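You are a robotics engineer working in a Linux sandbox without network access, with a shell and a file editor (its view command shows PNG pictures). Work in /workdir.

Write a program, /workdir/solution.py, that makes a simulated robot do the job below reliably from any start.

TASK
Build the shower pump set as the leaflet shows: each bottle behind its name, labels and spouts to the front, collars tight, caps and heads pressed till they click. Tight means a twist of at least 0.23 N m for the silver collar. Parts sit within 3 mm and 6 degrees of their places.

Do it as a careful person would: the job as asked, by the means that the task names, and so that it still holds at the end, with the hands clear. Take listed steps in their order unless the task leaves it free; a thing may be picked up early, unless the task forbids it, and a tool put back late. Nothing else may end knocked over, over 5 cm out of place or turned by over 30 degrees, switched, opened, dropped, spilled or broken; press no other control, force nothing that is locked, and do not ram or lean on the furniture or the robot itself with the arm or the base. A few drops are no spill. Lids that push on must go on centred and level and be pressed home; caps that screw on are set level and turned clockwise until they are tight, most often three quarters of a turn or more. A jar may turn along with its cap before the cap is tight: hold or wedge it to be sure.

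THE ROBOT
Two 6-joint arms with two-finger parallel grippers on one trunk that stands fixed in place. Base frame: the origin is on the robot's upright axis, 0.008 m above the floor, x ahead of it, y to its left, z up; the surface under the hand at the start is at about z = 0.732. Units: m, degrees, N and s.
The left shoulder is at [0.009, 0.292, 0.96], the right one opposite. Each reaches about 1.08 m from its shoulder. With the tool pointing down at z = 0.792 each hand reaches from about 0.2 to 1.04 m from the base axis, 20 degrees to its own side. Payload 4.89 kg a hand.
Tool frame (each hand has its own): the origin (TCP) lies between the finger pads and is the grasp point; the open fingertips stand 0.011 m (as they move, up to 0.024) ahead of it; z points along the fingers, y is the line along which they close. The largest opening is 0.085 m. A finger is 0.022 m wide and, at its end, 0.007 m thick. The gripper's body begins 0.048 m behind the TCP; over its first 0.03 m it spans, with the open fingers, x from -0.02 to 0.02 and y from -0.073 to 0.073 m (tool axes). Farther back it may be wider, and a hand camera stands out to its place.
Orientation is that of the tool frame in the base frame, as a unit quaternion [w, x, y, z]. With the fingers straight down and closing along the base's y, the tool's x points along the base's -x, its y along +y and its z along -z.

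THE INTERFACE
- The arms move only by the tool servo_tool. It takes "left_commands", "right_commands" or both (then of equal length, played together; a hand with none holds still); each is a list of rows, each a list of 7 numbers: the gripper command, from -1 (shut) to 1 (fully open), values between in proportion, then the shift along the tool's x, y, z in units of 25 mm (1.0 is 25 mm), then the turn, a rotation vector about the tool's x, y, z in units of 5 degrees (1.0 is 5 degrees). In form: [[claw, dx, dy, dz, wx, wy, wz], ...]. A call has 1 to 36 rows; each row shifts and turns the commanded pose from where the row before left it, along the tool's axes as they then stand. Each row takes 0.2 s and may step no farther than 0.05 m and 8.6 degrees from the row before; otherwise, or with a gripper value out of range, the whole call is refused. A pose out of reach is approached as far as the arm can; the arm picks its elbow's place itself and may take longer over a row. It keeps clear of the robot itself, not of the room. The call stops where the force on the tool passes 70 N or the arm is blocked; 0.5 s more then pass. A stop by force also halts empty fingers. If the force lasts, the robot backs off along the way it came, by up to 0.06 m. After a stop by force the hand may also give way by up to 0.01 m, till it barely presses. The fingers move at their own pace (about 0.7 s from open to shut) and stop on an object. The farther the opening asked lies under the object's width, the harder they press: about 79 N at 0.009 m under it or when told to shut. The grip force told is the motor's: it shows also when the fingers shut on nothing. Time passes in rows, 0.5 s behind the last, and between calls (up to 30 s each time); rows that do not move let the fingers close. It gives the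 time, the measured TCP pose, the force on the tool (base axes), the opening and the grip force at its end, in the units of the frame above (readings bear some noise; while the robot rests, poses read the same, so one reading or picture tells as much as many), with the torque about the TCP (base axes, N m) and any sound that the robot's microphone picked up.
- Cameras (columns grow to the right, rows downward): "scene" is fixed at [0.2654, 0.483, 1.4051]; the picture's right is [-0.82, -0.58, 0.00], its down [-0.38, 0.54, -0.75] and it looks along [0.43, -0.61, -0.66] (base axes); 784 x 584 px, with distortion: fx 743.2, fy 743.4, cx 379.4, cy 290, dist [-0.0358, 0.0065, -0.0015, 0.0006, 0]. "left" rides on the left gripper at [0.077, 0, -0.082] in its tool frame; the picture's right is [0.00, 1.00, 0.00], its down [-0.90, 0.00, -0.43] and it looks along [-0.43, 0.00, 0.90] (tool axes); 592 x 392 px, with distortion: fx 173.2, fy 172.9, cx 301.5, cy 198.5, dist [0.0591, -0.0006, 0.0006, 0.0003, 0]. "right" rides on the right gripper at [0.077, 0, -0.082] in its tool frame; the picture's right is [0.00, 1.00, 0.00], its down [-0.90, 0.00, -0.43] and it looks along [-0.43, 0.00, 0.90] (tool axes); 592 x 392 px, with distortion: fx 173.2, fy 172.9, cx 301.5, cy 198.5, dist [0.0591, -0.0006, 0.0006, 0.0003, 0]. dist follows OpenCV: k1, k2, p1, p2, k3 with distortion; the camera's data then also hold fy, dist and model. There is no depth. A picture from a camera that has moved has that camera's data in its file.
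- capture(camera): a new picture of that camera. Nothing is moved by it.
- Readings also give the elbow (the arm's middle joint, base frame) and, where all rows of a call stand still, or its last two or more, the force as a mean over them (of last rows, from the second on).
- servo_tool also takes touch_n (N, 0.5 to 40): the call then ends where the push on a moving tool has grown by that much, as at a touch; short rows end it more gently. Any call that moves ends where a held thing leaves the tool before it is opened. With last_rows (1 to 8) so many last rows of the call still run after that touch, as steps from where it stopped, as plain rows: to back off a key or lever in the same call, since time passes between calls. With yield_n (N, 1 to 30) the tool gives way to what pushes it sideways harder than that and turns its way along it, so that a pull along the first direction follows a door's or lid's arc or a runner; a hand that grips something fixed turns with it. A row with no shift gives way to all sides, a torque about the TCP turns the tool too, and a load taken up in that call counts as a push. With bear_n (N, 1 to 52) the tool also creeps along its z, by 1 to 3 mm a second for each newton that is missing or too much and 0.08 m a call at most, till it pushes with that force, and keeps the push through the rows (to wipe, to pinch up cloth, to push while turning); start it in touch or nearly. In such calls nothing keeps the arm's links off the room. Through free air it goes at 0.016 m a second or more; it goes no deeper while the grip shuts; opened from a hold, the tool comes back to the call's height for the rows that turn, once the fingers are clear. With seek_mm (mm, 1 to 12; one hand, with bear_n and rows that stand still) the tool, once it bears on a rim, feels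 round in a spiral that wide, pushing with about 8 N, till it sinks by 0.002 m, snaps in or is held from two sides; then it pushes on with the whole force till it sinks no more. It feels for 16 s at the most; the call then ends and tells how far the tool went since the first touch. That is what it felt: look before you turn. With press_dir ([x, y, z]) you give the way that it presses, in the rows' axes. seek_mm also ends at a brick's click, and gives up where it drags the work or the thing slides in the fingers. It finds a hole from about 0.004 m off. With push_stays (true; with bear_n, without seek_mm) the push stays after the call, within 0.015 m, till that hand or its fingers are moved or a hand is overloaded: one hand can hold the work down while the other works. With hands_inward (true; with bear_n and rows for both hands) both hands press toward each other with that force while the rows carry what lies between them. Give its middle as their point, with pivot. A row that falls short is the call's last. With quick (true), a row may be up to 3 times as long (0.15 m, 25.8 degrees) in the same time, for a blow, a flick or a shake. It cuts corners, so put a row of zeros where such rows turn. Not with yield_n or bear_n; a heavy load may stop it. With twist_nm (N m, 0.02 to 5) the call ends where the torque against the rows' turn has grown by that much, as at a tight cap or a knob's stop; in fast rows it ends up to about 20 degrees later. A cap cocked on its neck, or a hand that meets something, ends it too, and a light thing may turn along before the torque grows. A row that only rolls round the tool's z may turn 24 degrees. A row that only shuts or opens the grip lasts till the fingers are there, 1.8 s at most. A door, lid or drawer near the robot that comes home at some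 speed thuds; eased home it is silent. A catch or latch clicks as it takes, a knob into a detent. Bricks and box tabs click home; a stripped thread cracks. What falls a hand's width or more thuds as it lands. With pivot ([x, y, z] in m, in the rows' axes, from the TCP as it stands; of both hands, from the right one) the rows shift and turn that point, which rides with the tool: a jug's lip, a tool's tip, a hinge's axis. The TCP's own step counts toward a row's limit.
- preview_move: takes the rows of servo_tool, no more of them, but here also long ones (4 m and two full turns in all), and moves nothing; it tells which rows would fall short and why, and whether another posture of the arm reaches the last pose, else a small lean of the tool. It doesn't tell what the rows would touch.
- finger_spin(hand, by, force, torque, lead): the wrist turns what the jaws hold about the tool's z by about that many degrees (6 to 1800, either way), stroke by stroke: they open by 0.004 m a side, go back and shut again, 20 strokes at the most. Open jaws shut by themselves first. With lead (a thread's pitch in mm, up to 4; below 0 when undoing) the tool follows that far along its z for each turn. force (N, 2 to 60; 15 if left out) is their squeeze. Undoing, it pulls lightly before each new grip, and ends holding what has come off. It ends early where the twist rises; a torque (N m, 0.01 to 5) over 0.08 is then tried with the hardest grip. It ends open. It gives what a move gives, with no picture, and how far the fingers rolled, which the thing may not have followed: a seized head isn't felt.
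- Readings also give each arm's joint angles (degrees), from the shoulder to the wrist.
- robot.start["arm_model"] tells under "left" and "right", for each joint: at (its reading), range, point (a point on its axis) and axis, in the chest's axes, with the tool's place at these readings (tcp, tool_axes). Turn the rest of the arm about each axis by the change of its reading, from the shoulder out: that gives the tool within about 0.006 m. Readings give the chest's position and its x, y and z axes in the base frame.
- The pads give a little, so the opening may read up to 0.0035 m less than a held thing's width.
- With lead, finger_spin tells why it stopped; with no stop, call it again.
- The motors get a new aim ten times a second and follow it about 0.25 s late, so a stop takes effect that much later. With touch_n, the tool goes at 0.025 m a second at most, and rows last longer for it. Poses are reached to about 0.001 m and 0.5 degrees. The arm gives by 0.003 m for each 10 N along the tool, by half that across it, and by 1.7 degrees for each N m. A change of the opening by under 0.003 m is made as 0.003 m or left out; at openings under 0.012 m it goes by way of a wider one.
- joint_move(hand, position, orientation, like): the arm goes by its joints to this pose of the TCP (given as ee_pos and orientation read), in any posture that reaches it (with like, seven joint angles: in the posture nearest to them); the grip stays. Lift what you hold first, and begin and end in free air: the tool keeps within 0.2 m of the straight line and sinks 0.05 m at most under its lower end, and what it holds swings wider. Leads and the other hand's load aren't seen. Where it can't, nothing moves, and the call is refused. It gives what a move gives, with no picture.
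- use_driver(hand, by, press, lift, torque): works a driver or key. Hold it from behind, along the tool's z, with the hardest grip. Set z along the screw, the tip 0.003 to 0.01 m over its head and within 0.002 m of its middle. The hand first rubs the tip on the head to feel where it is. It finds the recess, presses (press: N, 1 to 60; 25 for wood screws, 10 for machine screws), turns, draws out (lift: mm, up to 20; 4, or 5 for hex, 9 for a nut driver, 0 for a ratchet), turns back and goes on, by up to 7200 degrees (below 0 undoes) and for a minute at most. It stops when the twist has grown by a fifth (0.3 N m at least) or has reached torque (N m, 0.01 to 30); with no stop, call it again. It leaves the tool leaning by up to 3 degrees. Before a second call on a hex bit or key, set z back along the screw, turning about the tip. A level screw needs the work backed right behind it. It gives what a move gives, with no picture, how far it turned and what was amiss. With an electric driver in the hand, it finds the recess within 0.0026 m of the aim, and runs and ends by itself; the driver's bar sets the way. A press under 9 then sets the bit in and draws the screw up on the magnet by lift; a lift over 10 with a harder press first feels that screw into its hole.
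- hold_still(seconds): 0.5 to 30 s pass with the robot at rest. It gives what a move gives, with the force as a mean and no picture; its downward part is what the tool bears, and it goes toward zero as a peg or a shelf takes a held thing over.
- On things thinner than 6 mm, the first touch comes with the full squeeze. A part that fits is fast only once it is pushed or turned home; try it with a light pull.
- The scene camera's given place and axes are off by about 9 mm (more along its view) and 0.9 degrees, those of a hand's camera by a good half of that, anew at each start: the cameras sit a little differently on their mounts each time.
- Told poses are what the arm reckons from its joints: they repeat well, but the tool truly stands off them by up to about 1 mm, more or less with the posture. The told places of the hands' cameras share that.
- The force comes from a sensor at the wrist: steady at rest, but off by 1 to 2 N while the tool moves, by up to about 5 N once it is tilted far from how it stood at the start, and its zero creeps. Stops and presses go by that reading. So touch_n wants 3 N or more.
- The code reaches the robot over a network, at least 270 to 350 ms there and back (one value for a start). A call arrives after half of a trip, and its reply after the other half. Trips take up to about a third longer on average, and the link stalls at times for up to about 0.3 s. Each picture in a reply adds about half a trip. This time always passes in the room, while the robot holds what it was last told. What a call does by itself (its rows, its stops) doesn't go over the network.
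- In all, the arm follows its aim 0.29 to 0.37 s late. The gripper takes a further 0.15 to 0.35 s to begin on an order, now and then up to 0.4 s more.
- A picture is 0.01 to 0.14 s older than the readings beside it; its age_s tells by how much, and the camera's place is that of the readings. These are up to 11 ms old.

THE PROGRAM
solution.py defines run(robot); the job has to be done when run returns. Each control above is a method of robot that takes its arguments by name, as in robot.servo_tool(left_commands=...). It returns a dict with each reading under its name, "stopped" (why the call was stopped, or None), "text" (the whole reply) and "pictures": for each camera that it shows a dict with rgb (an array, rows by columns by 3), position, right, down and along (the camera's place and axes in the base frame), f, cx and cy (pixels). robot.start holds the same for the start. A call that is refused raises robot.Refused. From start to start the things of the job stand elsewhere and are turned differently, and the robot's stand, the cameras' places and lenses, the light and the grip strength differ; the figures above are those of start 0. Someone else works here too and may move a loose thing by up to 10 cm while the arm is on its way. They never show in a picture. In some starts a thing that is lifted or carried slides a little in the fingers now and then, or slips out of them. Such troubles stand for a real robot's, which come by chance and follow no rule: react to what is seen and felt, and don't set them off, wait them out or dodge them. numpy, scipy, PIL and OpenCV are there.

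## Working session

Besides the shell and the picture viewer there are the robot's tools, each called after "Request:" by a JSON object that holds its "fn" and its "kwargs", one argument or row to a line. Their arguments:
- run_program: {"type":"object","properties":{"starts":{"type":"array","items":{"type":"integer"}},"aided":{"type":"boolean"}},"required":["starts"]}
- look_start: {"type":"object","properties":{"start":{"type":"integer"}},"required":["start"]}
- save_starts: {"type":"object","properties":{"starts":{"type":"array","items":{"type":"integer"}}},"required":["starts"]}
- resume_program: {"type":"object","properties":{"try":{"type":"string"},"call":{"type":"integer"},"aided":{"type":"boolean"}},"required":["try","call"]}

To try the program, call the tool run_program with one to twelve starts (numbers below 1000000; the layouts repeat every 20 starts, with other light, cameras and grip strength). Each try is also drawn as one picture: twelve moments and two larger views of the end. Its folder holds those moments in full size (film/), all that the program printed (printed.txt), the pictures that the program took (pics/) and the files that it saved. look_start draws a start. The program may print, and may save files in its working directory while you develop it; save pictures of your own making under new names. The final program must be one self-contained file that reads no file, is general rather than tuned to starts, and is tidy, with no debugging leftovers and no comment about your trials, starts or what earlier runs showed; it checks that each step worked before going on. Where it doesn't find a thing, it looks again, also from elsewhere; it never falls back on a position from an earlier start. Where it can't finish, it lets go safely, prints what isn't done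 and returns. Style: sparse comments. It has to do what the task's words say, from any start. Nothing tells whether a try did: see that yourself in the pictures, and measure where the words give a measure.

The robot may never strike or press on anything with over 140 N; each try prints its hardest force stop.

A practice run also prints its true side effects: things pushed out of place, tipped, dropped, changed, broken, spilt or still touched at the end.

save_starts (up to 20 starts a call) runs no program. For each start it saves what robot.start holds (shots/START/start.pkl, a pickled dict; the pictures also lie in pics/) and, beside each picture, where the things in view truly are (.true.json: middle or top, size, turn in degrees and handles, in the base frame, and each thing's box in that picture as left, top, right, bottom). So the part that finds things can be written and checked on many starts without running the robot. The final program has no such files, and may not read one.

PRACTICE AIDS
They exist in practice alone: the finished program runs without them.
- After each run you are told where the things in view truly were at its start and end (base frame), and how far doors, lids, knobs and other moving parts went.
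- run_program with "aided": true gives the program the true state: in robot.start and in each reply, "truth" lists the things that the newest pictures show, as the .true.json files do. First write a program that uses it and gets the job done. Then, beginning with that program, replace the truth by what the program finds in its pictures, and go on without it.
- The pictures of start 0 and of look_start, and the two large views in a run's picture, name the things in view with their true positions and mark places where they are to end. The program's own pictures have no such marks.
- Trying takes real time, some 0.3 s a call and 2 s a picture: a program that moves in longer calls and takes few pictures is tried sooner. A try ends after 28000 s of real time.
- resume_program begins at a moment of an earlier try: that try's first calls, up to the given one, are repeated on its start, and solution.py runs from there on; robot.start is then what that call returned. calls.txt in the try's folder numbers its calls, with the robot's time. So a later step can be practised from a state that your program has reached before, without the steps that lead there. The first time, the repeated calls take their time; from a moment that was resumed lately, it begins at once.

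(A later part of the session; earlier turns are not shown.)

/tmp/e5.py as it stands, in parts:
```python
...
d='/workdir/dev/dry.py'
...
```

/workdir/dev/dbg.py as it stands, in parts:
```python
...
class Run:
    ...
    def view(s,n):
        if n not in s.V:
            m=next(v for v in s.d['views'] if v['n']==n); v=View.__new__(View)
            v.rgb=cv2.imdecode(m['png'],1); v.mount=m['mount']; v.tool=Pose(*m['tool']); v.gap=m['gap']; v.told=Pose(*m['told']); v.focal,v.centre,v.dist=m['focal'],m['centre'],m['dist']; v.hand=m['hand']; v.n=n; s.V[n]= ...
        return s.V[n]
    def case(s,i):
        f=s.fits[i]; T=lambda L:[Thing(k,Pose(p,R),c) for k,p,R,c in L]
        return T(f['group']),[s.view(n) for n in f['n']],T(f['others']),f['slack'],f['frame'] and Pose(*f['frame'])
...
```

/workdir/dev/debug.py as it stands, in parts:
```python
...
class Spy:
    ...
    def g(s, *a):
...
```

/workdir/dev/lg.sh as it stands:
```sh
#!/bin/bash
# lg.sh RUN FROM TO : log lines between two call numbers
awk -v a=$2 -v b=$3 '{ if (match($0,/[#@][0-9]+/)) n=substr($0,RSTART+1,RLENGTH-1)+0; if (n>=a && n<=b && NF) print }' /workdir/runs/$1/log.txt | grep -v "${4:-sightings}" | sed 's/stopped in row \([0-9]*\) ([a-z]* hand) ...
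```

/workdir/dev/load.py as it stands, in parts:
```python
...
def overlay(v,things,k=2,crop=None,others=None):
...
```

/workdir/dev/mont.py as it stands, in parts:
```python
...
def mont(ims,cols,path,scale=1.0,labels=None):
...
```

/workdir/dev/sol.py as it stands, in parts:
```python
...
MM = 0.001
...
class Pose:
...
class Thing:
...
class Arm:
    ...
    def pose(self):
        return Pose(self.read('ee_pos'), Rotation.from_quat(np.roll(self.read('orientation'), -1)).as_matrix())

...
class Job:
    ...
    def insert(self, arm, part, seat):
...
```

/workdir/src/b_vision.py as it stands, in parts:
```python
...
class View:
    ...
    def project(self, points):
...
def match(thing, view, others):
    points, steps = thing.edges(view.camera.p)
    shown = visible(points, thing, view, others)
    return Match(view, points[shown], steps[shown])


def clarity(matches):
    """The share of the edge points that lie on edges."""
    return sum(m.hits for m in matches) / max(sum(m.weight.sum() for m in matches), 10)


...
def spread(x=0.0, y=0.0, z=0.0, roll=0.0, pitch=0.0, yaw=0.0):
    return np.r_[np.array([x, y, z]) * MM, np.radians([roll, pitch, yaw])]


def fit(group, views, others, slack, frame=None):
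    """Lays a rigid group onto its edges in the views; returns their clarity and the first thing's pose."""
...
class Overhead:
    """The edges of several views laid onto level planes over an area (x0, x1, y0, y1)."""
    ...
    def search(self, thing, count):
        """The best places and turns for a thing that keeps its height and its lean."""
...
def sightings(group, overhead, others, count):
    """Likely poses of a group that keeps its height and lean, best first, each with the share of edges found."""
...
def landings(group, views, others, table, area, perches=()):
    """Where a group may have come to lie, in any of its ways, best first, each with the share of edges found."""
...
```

View /workdir/pics/m.png

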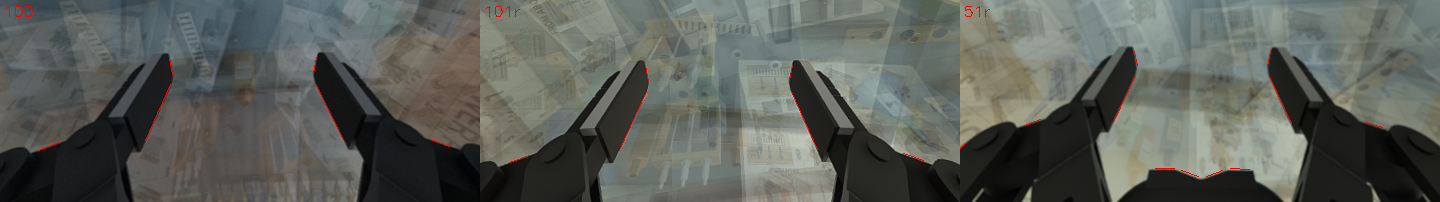

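```bash
cd /workdir && for s in 102 103 104 105 106 107 108 109 110 111; do echo "-- $s"; grep "DROP\|LOCATE\|TEXT\|left the tool" runs/025_start$s/log.txt | sed 's/ views \[\([0-9]*\).*/ v\1/; s/^ *//; s/\.\([0-9]\) / /g; s/LOCATE [a-z]*/L/; s/  */ /g' | cut -c1-260 | head -14 | tr '\n' ';'; echo; done
```

```text
-- 102
DROP bottle 483 -3 868 rel 149 147 112.9;L 0.63 tilt 89 at [407. 23. 779.] v122;
-- 103
DROP pump 794 -84 1042 rel -147 -182 282.8;L 0.67 tilt 86 at [723. -16. 759.] v221;DROP collar 623 222 950 rel 161 -46 194.6;L 0.52 tilt 180 at [555. 218. 763.] v324;DROP collar 447 270 906 rel 222 117 152.7;L 0.27 tilt 82 at [319. 125. 765.] v389;L 0.52 tilt 90 at [716. 495. 763.] v416;L 0.77 tilt 0 at [441. 271. 747.] v442;DROP head 547 111 950 rel 61 35 193.9;L 0.74 tilt 180 at [857. -17. 768.] v573;L 0.72 tilt 90 at [ 553. -227. 758.] v603;DROP head 564 -227 824 rel -262 50 73.4;L 0.71 tilt 90 at [ 441. -165. 758.] v625;#638 t1751 l travel n36 g54 -> 463 -161 916 y-13 F -0 -0 0 T 0.01 gap 54.0/0 stopped in row 13 (left hand): the held thing left the tool; the comma thud, thud;
-- 104
DROP tray 708 -74 856 rel -0 -36 114.0;
-- 105
DROP head 736 -191 885 rel 205 24 155.9;L 0.61 tilt 90 at [ 768. -192. 745.] v418;DROP head 579 -208 749 rel 209 -136 14.8;L 0.59 tilt 90 at [ 577. -214. 745.] v465;L 0.75 tilt 0 at [ 576. -215. 734.] v491;DROP head 731 -52 910 rel 62 32 181.1;L 0.31 tilt 90 at [ 865. -306. 745.] v517;L 0.35 tilt 0 at [731. -53. 902.] v523;L 0.33 tilt 0 at [732. -53. 902.] v555;L 0.30 tilt 90 at [ 885. -206. 745.] v587;L 0.34 tilt 0 at [731. -53. 902.] v593;L 0.34 tilt 0 at [732. -53. 902.] v625;L 0.34 tilt 90 at [ 885. -206. 745.] v631;
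-- 106
DROP plate 617 -15 912 rel 2 -38 156.4;L 0.86 tilt 0 at [624. 63. 750.] v152;DROP plate 620 -89 890 rel -0 34 135.7;L 0.78 tilt 0 at [620. -90. 868.] v178;DROP cap 706 117 912 rel -80 -167 157.1;L 0.57 tilt 0 at [728. 131. 750.] v249;DROP collar 554 -89 932 rel 61 34 176.6;L 0.54 tilt 0 at [555. -89. 891.] v456;DROP collar 784 157 911 rel -152 -209 155.7;L 0.63 tilt 180 at [736. 188. 766.] v640;DROP collar 735 187 909 rel -103 -237 154.0;L 0.57 tilt 180 at [721. 184. 766.] v660;L 0.60 tilt 90 at [479. -22. 766.] v689;
-- 107
#203 t524 r travel n33 g9 -> 840 -327 997 y84 F 0 0 0 T -0.02 gap 10.0/0 stopped in row 5 (right hand): the held thing left the tool; the comma ;L 0.64 tilt 0 at [ 840. -327. 859.] v211;
-- 108
DROP cap 602 -290 878 rel 287 204 153.8;L 0.17 tilt 180 at [ 634. -255. 750.] v203;L 0.23 tilt 4 at [ 592. -218. 724.] v210;L 0.67 tilt 180 at [ 316. -267. 750.] v237;TEXT t: 592 left_ee_pos: [0.4078, -0.2695, 0.9007] left_orientation: [-0.001, 0.935, -0.004, 0.353] left_contact_force: [-0.5, 1.2, -2.3] left_ft_torque: [-0.17, -0.25, -0.1] left_finger_gap: 0.018 left_finger_force: 18 left_joint angles: [64.0, 42.7, 0.0, 82.;L 0.66 tilt 88 at [ 440. -281. 740.] v282;DROP cap 440 -281 877 rel 297 36 152.7;L 0.17 tilt 180 at [ 586. -224. 750.] v302;L 0.31 tilt 180 at [ 503. -119. 750.] v308;L 0.15 tilt 88 at [ 377. -120. 740.] v314;L 0.23 tilt 0 at [ 372. -110. 731.] v321;L 0.15 tilt 180 at [ 633. -437. 750.] v328;L 0.19 tilt 88 at [ 567. -201. 740.] v361;L 0.10 tilt 180 at [ 422. -122. 750.] v367;
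-- 109
#42 t111 l travel n36 g8 -> 510 -177 921 y-97 F -0 -0 -0 T 0 gap 7.9/0 stopped in row 12 (left hand): the held thing left the tool; the comma thud;L 0.75 tilt 1 at [ 467. -213. 745.] v51;DROP pump 761 -23 994 rel -61 34 267.7;L 0.56 tilt 0 at [761. -24. 872.] v209;DROP pump 784 -284 994 rel 111 256 265.3;L 0.63 tilt 0 at [ 786. -288. 861.] v249;DROP pump 756 -190 994 rel 65 162 265.7;L 0.68 tilt 86 at [ 827. -221. 754.] v268;DROP pump 718 -62 994 rel 1 34 267.8;L 0.56 tilt 0 at [719. -63. 873.] v287;
-- 110
DROP pump 795 -331 1009 rel 293 164 266.2;L 0.56 tilt 100 at [ 772. -301. 760.] v206;DROP pump 814 -283 1010 rel 251 196 267.4;L 0.37 tilt 100 at [ 768. -307. 760.] v225;L 0.54 tilt 93 at [ 745. -321. 762.] v251;DROP pump 745 -319 923 rel 267 118 178.7;L 0.55 tilt 93 at [ 751. -326. 763.] v270;
-- 111
DROP cap 584 356 894 rel -332 -62 149.2;L 0.38 tilt 88 at [692. 377. 755.] v168;L 0.22 tilt 0 at [603. 157. 745.] v175;L 0.35 tilt 88 at [692. 377. 755.] v208;L 0.38 tilt 88 at [692. 377. 755.] v241;L 0.38 tilt 88 at [692. 377. 755.] v274;L 0.22 tilt 88 at [595. 160. 755.] v281;
```

```bash
cd /workdir && grep TEXT runs/025_start108/log.txt | cut -c200-700; dev/lg.sh 025_start108 247 249 | tail -5; echo; dev/lg.sh 025_start106 456 478 "align" | cut -c1-120 | head -40; dev/lg.sh 025_start106 680 693 | grep -v "travel\|fit" | cut -c1-120 | head -14
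```

```text
 left_finger_force: 18.1 left_joint angles: [64.0, 42.7, 0.0, 82.5, 146.4, 126.4, -123.5] left_elbow: [0.18, 0.158, 1.272] left hand out of reach, approached as far as the arm can: row 19 (row 19: the arm would meet the other arm; short by 0.004 m and 4.0 degrees) right_ee_pos: [0.3803, -0.6195, 1.0806] right_orientation: [0.001, -0.002, 1.0, -0.002] right_contact_force: [-0.3, -0.6, 0.1] right_ft_torqu
set_down @248 left [430.2 -270.0 746.0 y47 t90]
#249 t592 l travel n36 g12 -> 407.8 -269.5 900.7 y179.6 F -0.5 1.2 -2.3 T -0.1 gap 18.0/18  
TEXT t: 592.1 left_ee_pos: [0.4078, -0.2695, 0.9007] left_orientation: [-0.001, 0.935, -0.004, 0.353] left_contact_force: [-0.5, 1.2, -2.3] left_ft_to
TROUBLE ('cap', 1) a pose was out of reach
set_down @249 left [316.9 -267.1 750.3 y0 t180]

#457 t1120 r travel n18 g60 -> 554.6 -88.7 946.4 y0.0 F 0.9 -0.7 0.2 T 0.04 gap 60.3/0  
#459 t1124 r travel n17 g60 -> 554.4 -88.4 964.0 y79.7 F 1.2 -0.1 -0.5 T 0.03 gap 60.3/0  
LOCATE collar 0.54 tilt 0 at [555. -89. 891.] views [456, 458, 460]
== install @460 collar 2
pick @460 left collar 555.4 -89.0 891.2 y179 t0 [0.0 0.0 28.2 y-90 t180]
#461 t1132 r park n22 g60 -> 381.6 -620.8 1082.1 y0.1 F 1.0 0.1 -0.4 T 0.03 gap 60.3/0  
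#462 t1138 l travel n24 g43 -> 553.6 -90.3 974.0 y-91.4 F 0.3 0.0 -0.4 T 0.03 gap 42.9/0  
fit275 @463 track collar 0.55 d -0.7 -1.3 0.0 r -0.0 -0.0 -0.0
fit276 @463 sightings collar 0.40 d -1.8 2.5 0.0 r -0.0 -0.0 0.2
fit277 @463 sightings collar 0.34 d -0.5 0.9 0.0 r -0.0 -0.0 0.1
fit278 @463 sightings collar 0.30 d -1.1 1.9 -0.0 r -0.0 -0.0 0.2
fit279 @463 sightings collar 0.32 d -0.8 -0.7 0.0 r -0.0 -0.0 0.1
#464 t1140 l go n2 g43 -> 554.0 -88.4 973.3 y-90.9 F 0.3 -0.4 -0.2 T 0.02 gap 42.9/0  
#465 t1143 l feel n11 g43 -> 554.5 -88.2 919.4 y-91.0 F 0.3 0.1 0.1 T 0.01 gap 42.9/0  
fit280 @466 track collar 0.63 d 2.2 0.6 0.0 r -0.0 -0.0 -0.0
#467 t1146 l grip n1 g27 -> 554.5 -88.2 919.6 y-91.5 F 0.4 -0.2 -0.3 T 0.01 gap 32.8/39  
insert @467 left collar 554.6 -90.5 891.2 y179 t0 [64.2 35.2 141.9 y-0 t0]
#468 t1149 l travel n10 g27 -> 554.7 -86.0 979.2 y-91.5 F 0.3 -0.3 -0.9 T 0.0 gap 33.3/40  
fit281 @469 track stand 0.41 d 3.3 3.9 0.0 r -0.0 -0.0 -0.2
fit286 @469 held_at collar 0.78 d -0.2 0.3 -0.1 r -0.2 -0.4 -0.0
fit287 @469 held_at collar 0.78 d -0.0 0.3 -0.3 r -0.2 -0.4 -0.0
fit288 @469 held_at collar 0.78 d 0.1 0.3 -0.5 r -0.2 -0.9 0.0
fit289 @469 sight stand 0.42 d 0.7 -0.8 -0.5 r 0.3 0.4 0.1
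fit290 @469 sight pump 0.09 d 0.0 0.4 0.0 r 0.0 0.0 0.0
#470 t1153 l go n2 g27 -> 558.6 -91.5 971.3 y-91.5 F 0.1 -0.5 -0.7 T 0.02 gap 33.3/40  
#471 t1154 l feel n3 g27 -> 558.8 -91.6 960.3 y-91.5 F 0.4 -0.2 -0.3 T 0.01 gap 33.3/39  
fit291 @472 held_at collar 0.83 d -0.7 -0.2 -0.1 r -0.2 -0.1 -0.0
fit292 @472 held_at collar 0.83 d -0.3 -0.2 -0.6 r -0.2 -0.2 -0.0
fit293 @472 held_at collar 0.83 d -0.5 -0.2 -0.4 r -0.2 -0.4 -0.0
fit294 @472 sight stand 0.42 d 0.6 -0.6 0.1 r 0.1 0.2 -0.0
fit295 @472 sight pump 0.11 d 0.1 0.3 0.0 r -0.0 0.0 0.0
#473 t1156 l feel n18 g27 -> 558.6 -91.3 959.6 y-91.5 F 0.4 -0.4 0.8 T 0.02 gap 33.3/40 STOP3 touch
#474 t1158 l go n2 g27 -> 558.8 -91.3 961.3 y-91.5 F 0.6 -0.2 -0.7 T 0.02 gap 33.3/40  
fit296 @475 held_at collar 0.82 d 0.4 0.2 -0.0 r -0.2 0.0 0.0
fit297 @475 held_at collar 0.82 d 0.4 0.2 -0.0 r -0.2 0.0 0.0
fit298 @475 held_at collar 0.83 d 0.7 0.2 -0.4 r -0.2 -0.1 0.0
fit299 @475 sight stand 0.44 d 0.6 -0.2 0.2 r 0.2 0.2 0.0
fit300 @475 sight pump 0.11 d 0.0 0.2 0.0 r 0.0 -0.0 0.0
#477 t1161 l feel n18 g27 -> 557.7 -91.4 959.7 y-91.5 F 0.6 0.0 0.8 T 0.03 gap 33.3/40 STOP3 touch
#478 t1162 l go n2 g27 -> 558.0 -91.8 961.3 y-91.9 F 0.5 -0.1 -0.6 T 0.02 gap 33.3/40  
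#686 t1557 l park n20 g60 -> 379.1 619.6 1079.9 y0.0 F 0.2 -1.1 -0.3 T 0.0 gap 60.1/0  
LOCATE collar 0.60 tilt 90 at [479. -22. 766.] views [689, 691, 693]
right @693 collar 479.0 -21.5 766.4 y89 t90
relocate @693 stand 624.5 -58.3 750.7 y179 t1
TROUBLE ('collar', 2) the stand cannot be reached
== install @693 collar 2
right @693 collar 479.0 -21.5 766.4 y89 t90
relocate @693 stand 624.5 -58.3 750.7 y179 t1
TROUBLE ('collar', 2) the stand cannot be reached
== install @693 collar 2
right @693 collar 479.0 -21.5 766.4 y89 t90
relocate @693 stand 624.5 -58.3 750.7 y179 t1
TROUBLE ('collar', 2) the stand cannot be reached
== install @693 collar 2
```

```bash
cd /workdir && cat >> dev/dbg.py <<'EOF'
def crop(R,n,p,r,size=260):
    v=R.view(n); x,y=v.project(np.array(p)*MM); return cv2.resize(cv2.getRectSubPix(v.rgb,(2*r,2*r),(float(x),float(y))),(size,size),interpolation=cv2.INTER_CUBIC)
EOF
cat > /tmp/t.py <<'EOF'
import sys; sys.path.insert(0,'/workdir/dev')
from dbg import *
C=[(102,124,(372,74,785),110),(104,35,(705,-75,762),110),(105,525,(725,-54,909),90),(106,691,(479,-22,766),90),(109,270,(816,-190,752),110),(110,272,(779,-349,762),130),(110,274,(779,-349,762),130),(111,168,(692,377,755),40),(111,170,(692,377,755),40),(111,172,(692,377,755),40),(108,297,(440,-281,735),190),(106,469,(600,-60,800),190)]
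RR={}
I=[]
for s,n,p,r in C:
    R=RR.setdefault(s,None) or Run(f'025_start{s}'); RR[s]=R; n=min((v['n'] for v in R.d['views']),key=lambda m:abs(m-n)); I.append(crop(R,n,p,r))
mont(I,6,'pics/m.png',labels=[c[0] for c in C])
EOF
OMP_NUM_THREADS=1 python /tmp/t.py; dev/lg.sh 025_start102 126 139 | cut -c1-120 | head -24
```

```text
== install @126 bottle 2
right @126 bottle 407.4 22.9 778.6 y-132 t89
pick @126 right bottle 407.4 22.9 778.6 y-132 t89 [-2.7 13.9 81.3 y101 t126]
#127 t374 l park n23 g60 -> 377.6 619.7 1080.8 y0.5 F 0.3 -0.1 0.1 T -0.01 gap 60.2/0  
#128 t382 r travel n36 g62 -> 354.3 -10.5 937.6 y122.5 F 0.1 -0.5 -0.8 T -0.02 gap 60.2/0  
#129 t385 r travel n8 g62 -> 350.3 76.9 917.0 y137.6 F 0.4 -1.0 -0.8 T 0.01 gap 60.2/0  
fit72 @130 track bottle 0.70 d 0.4 -0.4 0.0 r -0.0 -0.0 0.3
#131 t389 r go n12 g62 -> 347.6 78.2 849.5 y137.9 F 0.3 -0.4 -0.4 T -0.02 gap 60.2/0  
#132 t392 r feel n12 g62 -> 346.8 78.5 811.3 y137.9 F 0.5 -0.4 0.4 T -0.05 gap 60.5/3 STOP11 touch
#133 t393 r go n2 g62 -> 346.4 78.0 830.9 y137.8 F 0.1 -0.3 -0.6 T -0.03 gap 60.2/0  
TROUBLE ('bottle', 2) the hand met something on its way to the bottle
== install @133 bottle 2
right @133 bottle 407.3 23.5 778.6 y-132 t89
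pick @133 right bottle 407.3 23.5 778.6 y-132 t89 [-2.7 13.9 81.3 y101 t126]
#134 t397 r travel n11 g62 -> 347.3 77.4 920.2 y138.4 F 0.4 -0.4 -0.8 T -0.04 gap 60.2/0  
fit73 @135 track bottle 0.54 d -0.6 -5.7 -0.0 r -0.0 -0.0 -2.9
#136 t401 r go n12 g62 -> 353.4 84.2 848.9 y135.1 F 0.3 -0.4 -0.5 T -0.02 gap 60.2/0  
#137 t404 r feel n11 g62 -> 354.1 85.1 811.2 y135.1 F 0.4 -0.4 0.4 T 0.0 gap 60.5/1 STOP10 touch
#138 t406 r go n2 g62 -> 353.8 85.1 830.9 y134.7 F 0.0 -0.3 -1.2 T -0.03 gap 60.2/0  
TROUBLE ('bottle', 2) the hand met something on its way to the bottle
== install @138 bottle 2
right @138 bottle 411.6 27.3 778.6 y-135 t89
pick @138 right bottle 411.6 27.3 778.6 y-135 t89 [-2.7 13.9 81.3 y101 t126]
#139 t409 r travel n11 g62 -> 354.8 84.9 919.7 y135.4 F 0.4 -0.7 -0.9 T -0.04 gap 60.2/0  
```

View /workdir/pics/m.png

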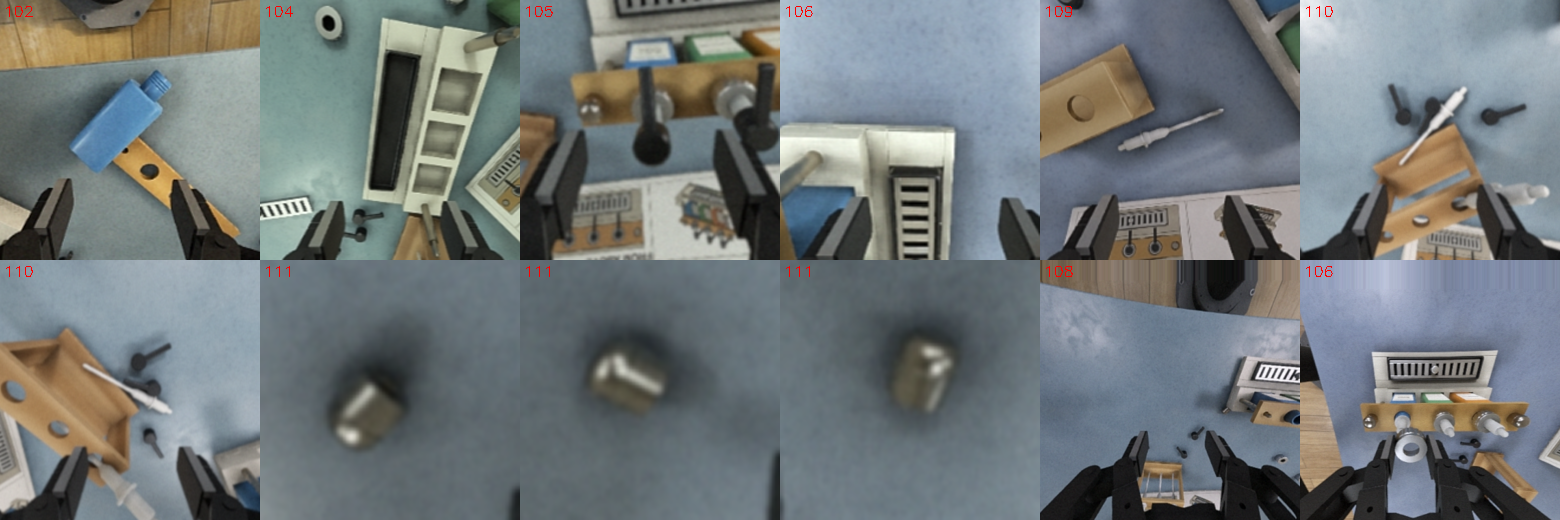

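```bash
cd /workdir && cat >> dev/dbg.py <<'EOF'
def state(R,n):
    d=pickle.loads(R.d['states'][max(k for k in R.d['states'] if k<=n)]); T=[Thing(k,Pose(p,Q),c) for k,p,Q,c,_ in d['things']]
    for t,x in zip(T,d['things']): t.colours.update(x[4]); t.fallen=t.pose.tilt>30
    return T,[T[i] for i in d['built']],d
EOF
cat > /tmp/t.py <<'EOF'
import sys; sys.path.insert(0,'/workdir/dev')
from dbg import *
I=[];L=[]
def show(t,V,O,r,k):
    for v in V: I.append(overlay(v,[t],k,(t.middle,r),O)); L.append(f'{clarity([match(t,v,O)]):.2f}')
R=Run('025_start111'); T,B,d=state(R,168); O=[t for t in T if t.kind!='cap' or t in B]; V=[R.view(n) for n in (168,170,172)]
t=Thing('cap',Pose([.692,.377,.75]),d['scale']); F=landings([t],V,O,d['table'],(.64,.74,.33,.43)); t.pose=F[0][1]; print([(round(a,2),round(p.tilt)) for a,p in F[:5]],'far',fit([t],[R.view(v['n']) for v in R.d['views'] if 159<v['n']<168],O,spread(1,1))[0]); show(t,V,O,26,5)
R=Run('025_start105'); T,B,d=state(R,523); O=[t for t in T if t.kind!='head' or t in B]; V=[R.view(n) for n in (523,525,527)]
t=Thing('head',Pose([.731,-.053,.902],B[0].pose.R),d['scale']); s,p=fit([t],V,O,spread(2,2,3,3,3,4)); print(s,p.p,p.tilt); t.pose=p; show(t,V,O,43,3)
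R=Run('025_start104'); T,B,d=state(R,33); O=[t for t in T if t.kind!='tray']; V=[R.view(v['n']) for v in R.d['views'] if 31<v['n']<39]
t=Thing('tray',B[0].pose@Pose(np.array([0,-36,14])*MM*d['scale']),d['scale']); print(t.pose.p,fit([t],V,O,spread(1,1,yaw=3))[0]); s,p=fit([t],V,O,spread(3,3,3,5,3,3)); print(s,p.p,p.tilt); t.pose=p; show(t,V,O,130,1)
R=Run('025_start106'); g,V,o,sl,fr=R.case(281); print(g[0].pose.p); ov=Overhead(V,(.33,.9,-.3,.2)); print([(round(a,2),(p.p*1e3).round()[:2].tolist(),round(p.yaw)) for a,p in ov.search(g[0],6)],[(round(a,2),(p.p*1e3).round()[:2].tolist()) for a,p in sightings(g,ov,o,4)])
mont(I,6,'pics/m.png',labels=L)
EOF
OMP_NUM_THREADS=1 python /tmp/t.py; dev/lg.sh 025_start106 460 693 | grep "track stand" | cut -c1-80; python - <<'EOF'
import pickle,numpy as np
d=pickle.load(open('/workdir/runs/025_start106/dbg.pkl','rb')); last=None
for n,T in d['truth'].items():
    c=[(np.round(t['centre'],3).tolist(),t['yaw']) for t in T if t['name']=='pump stand' and 'centre' in t]
    if c and c!=last and n>100: print(n,c); last=c
EOF
```

```text
[(np.float64(0.38), 88), (np.float64(0.3), 0), (np.float64(0.3), 88), (np.float64(0.29), 180), (np.float64(0.1), 88)] far 0.6029718734570233
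0.6909411192810281 [ 0.7325868  -0.05238895  0.90546388] 17.280557848956484
[ 0.70829297 -0.07526923  0.75030443] 0.5401312465868818
0.5936192325971116 [ 0.70882532 -0.07542639  0.75524441] 13.880434710271139
[ 0.62035506 -0.05482165  0.74965247]
[(np.float64(0.41), [608.0, 12.0], 179), (np.float64(0.37), [606.0, -66.0], -1), (np.float64(0.34), [604.0, -52.0], -2), (np.float64(0.33), [574.0, 12.0], 178), (np.float64(0.33), [636.0, -66.0], -1), (np.float64(0.29), [572.0, -66.0], -1)] [(np.float64(0.17), [605.0, -68.0]), (np.float64(0.19), [604.0, -51.0]), (np.float64(0.11), [607.0, 14.0]), (np.float64(0.09), [574.0, 13.0])]
fit281 @469 track stand 0.41 d 3.3 3.9 0.0 r -0.0 -0.0 -0.2
fit356 @548 track stand 0.55 d 0.1 0.3 0.0 r -0.0 -0.0 -0.1
101 [([0.62, -0.054, 0.82], 179.0)]
232 [([0.62, -0.055, 0.82], 179.0)]
392 [([0.62, -0.054, 0.82], 179.0)]
437 [([0.62, -0.055, 0.82], 179.0)]
469 [([0.608, -0.057, 0.82], 179.0)]
```

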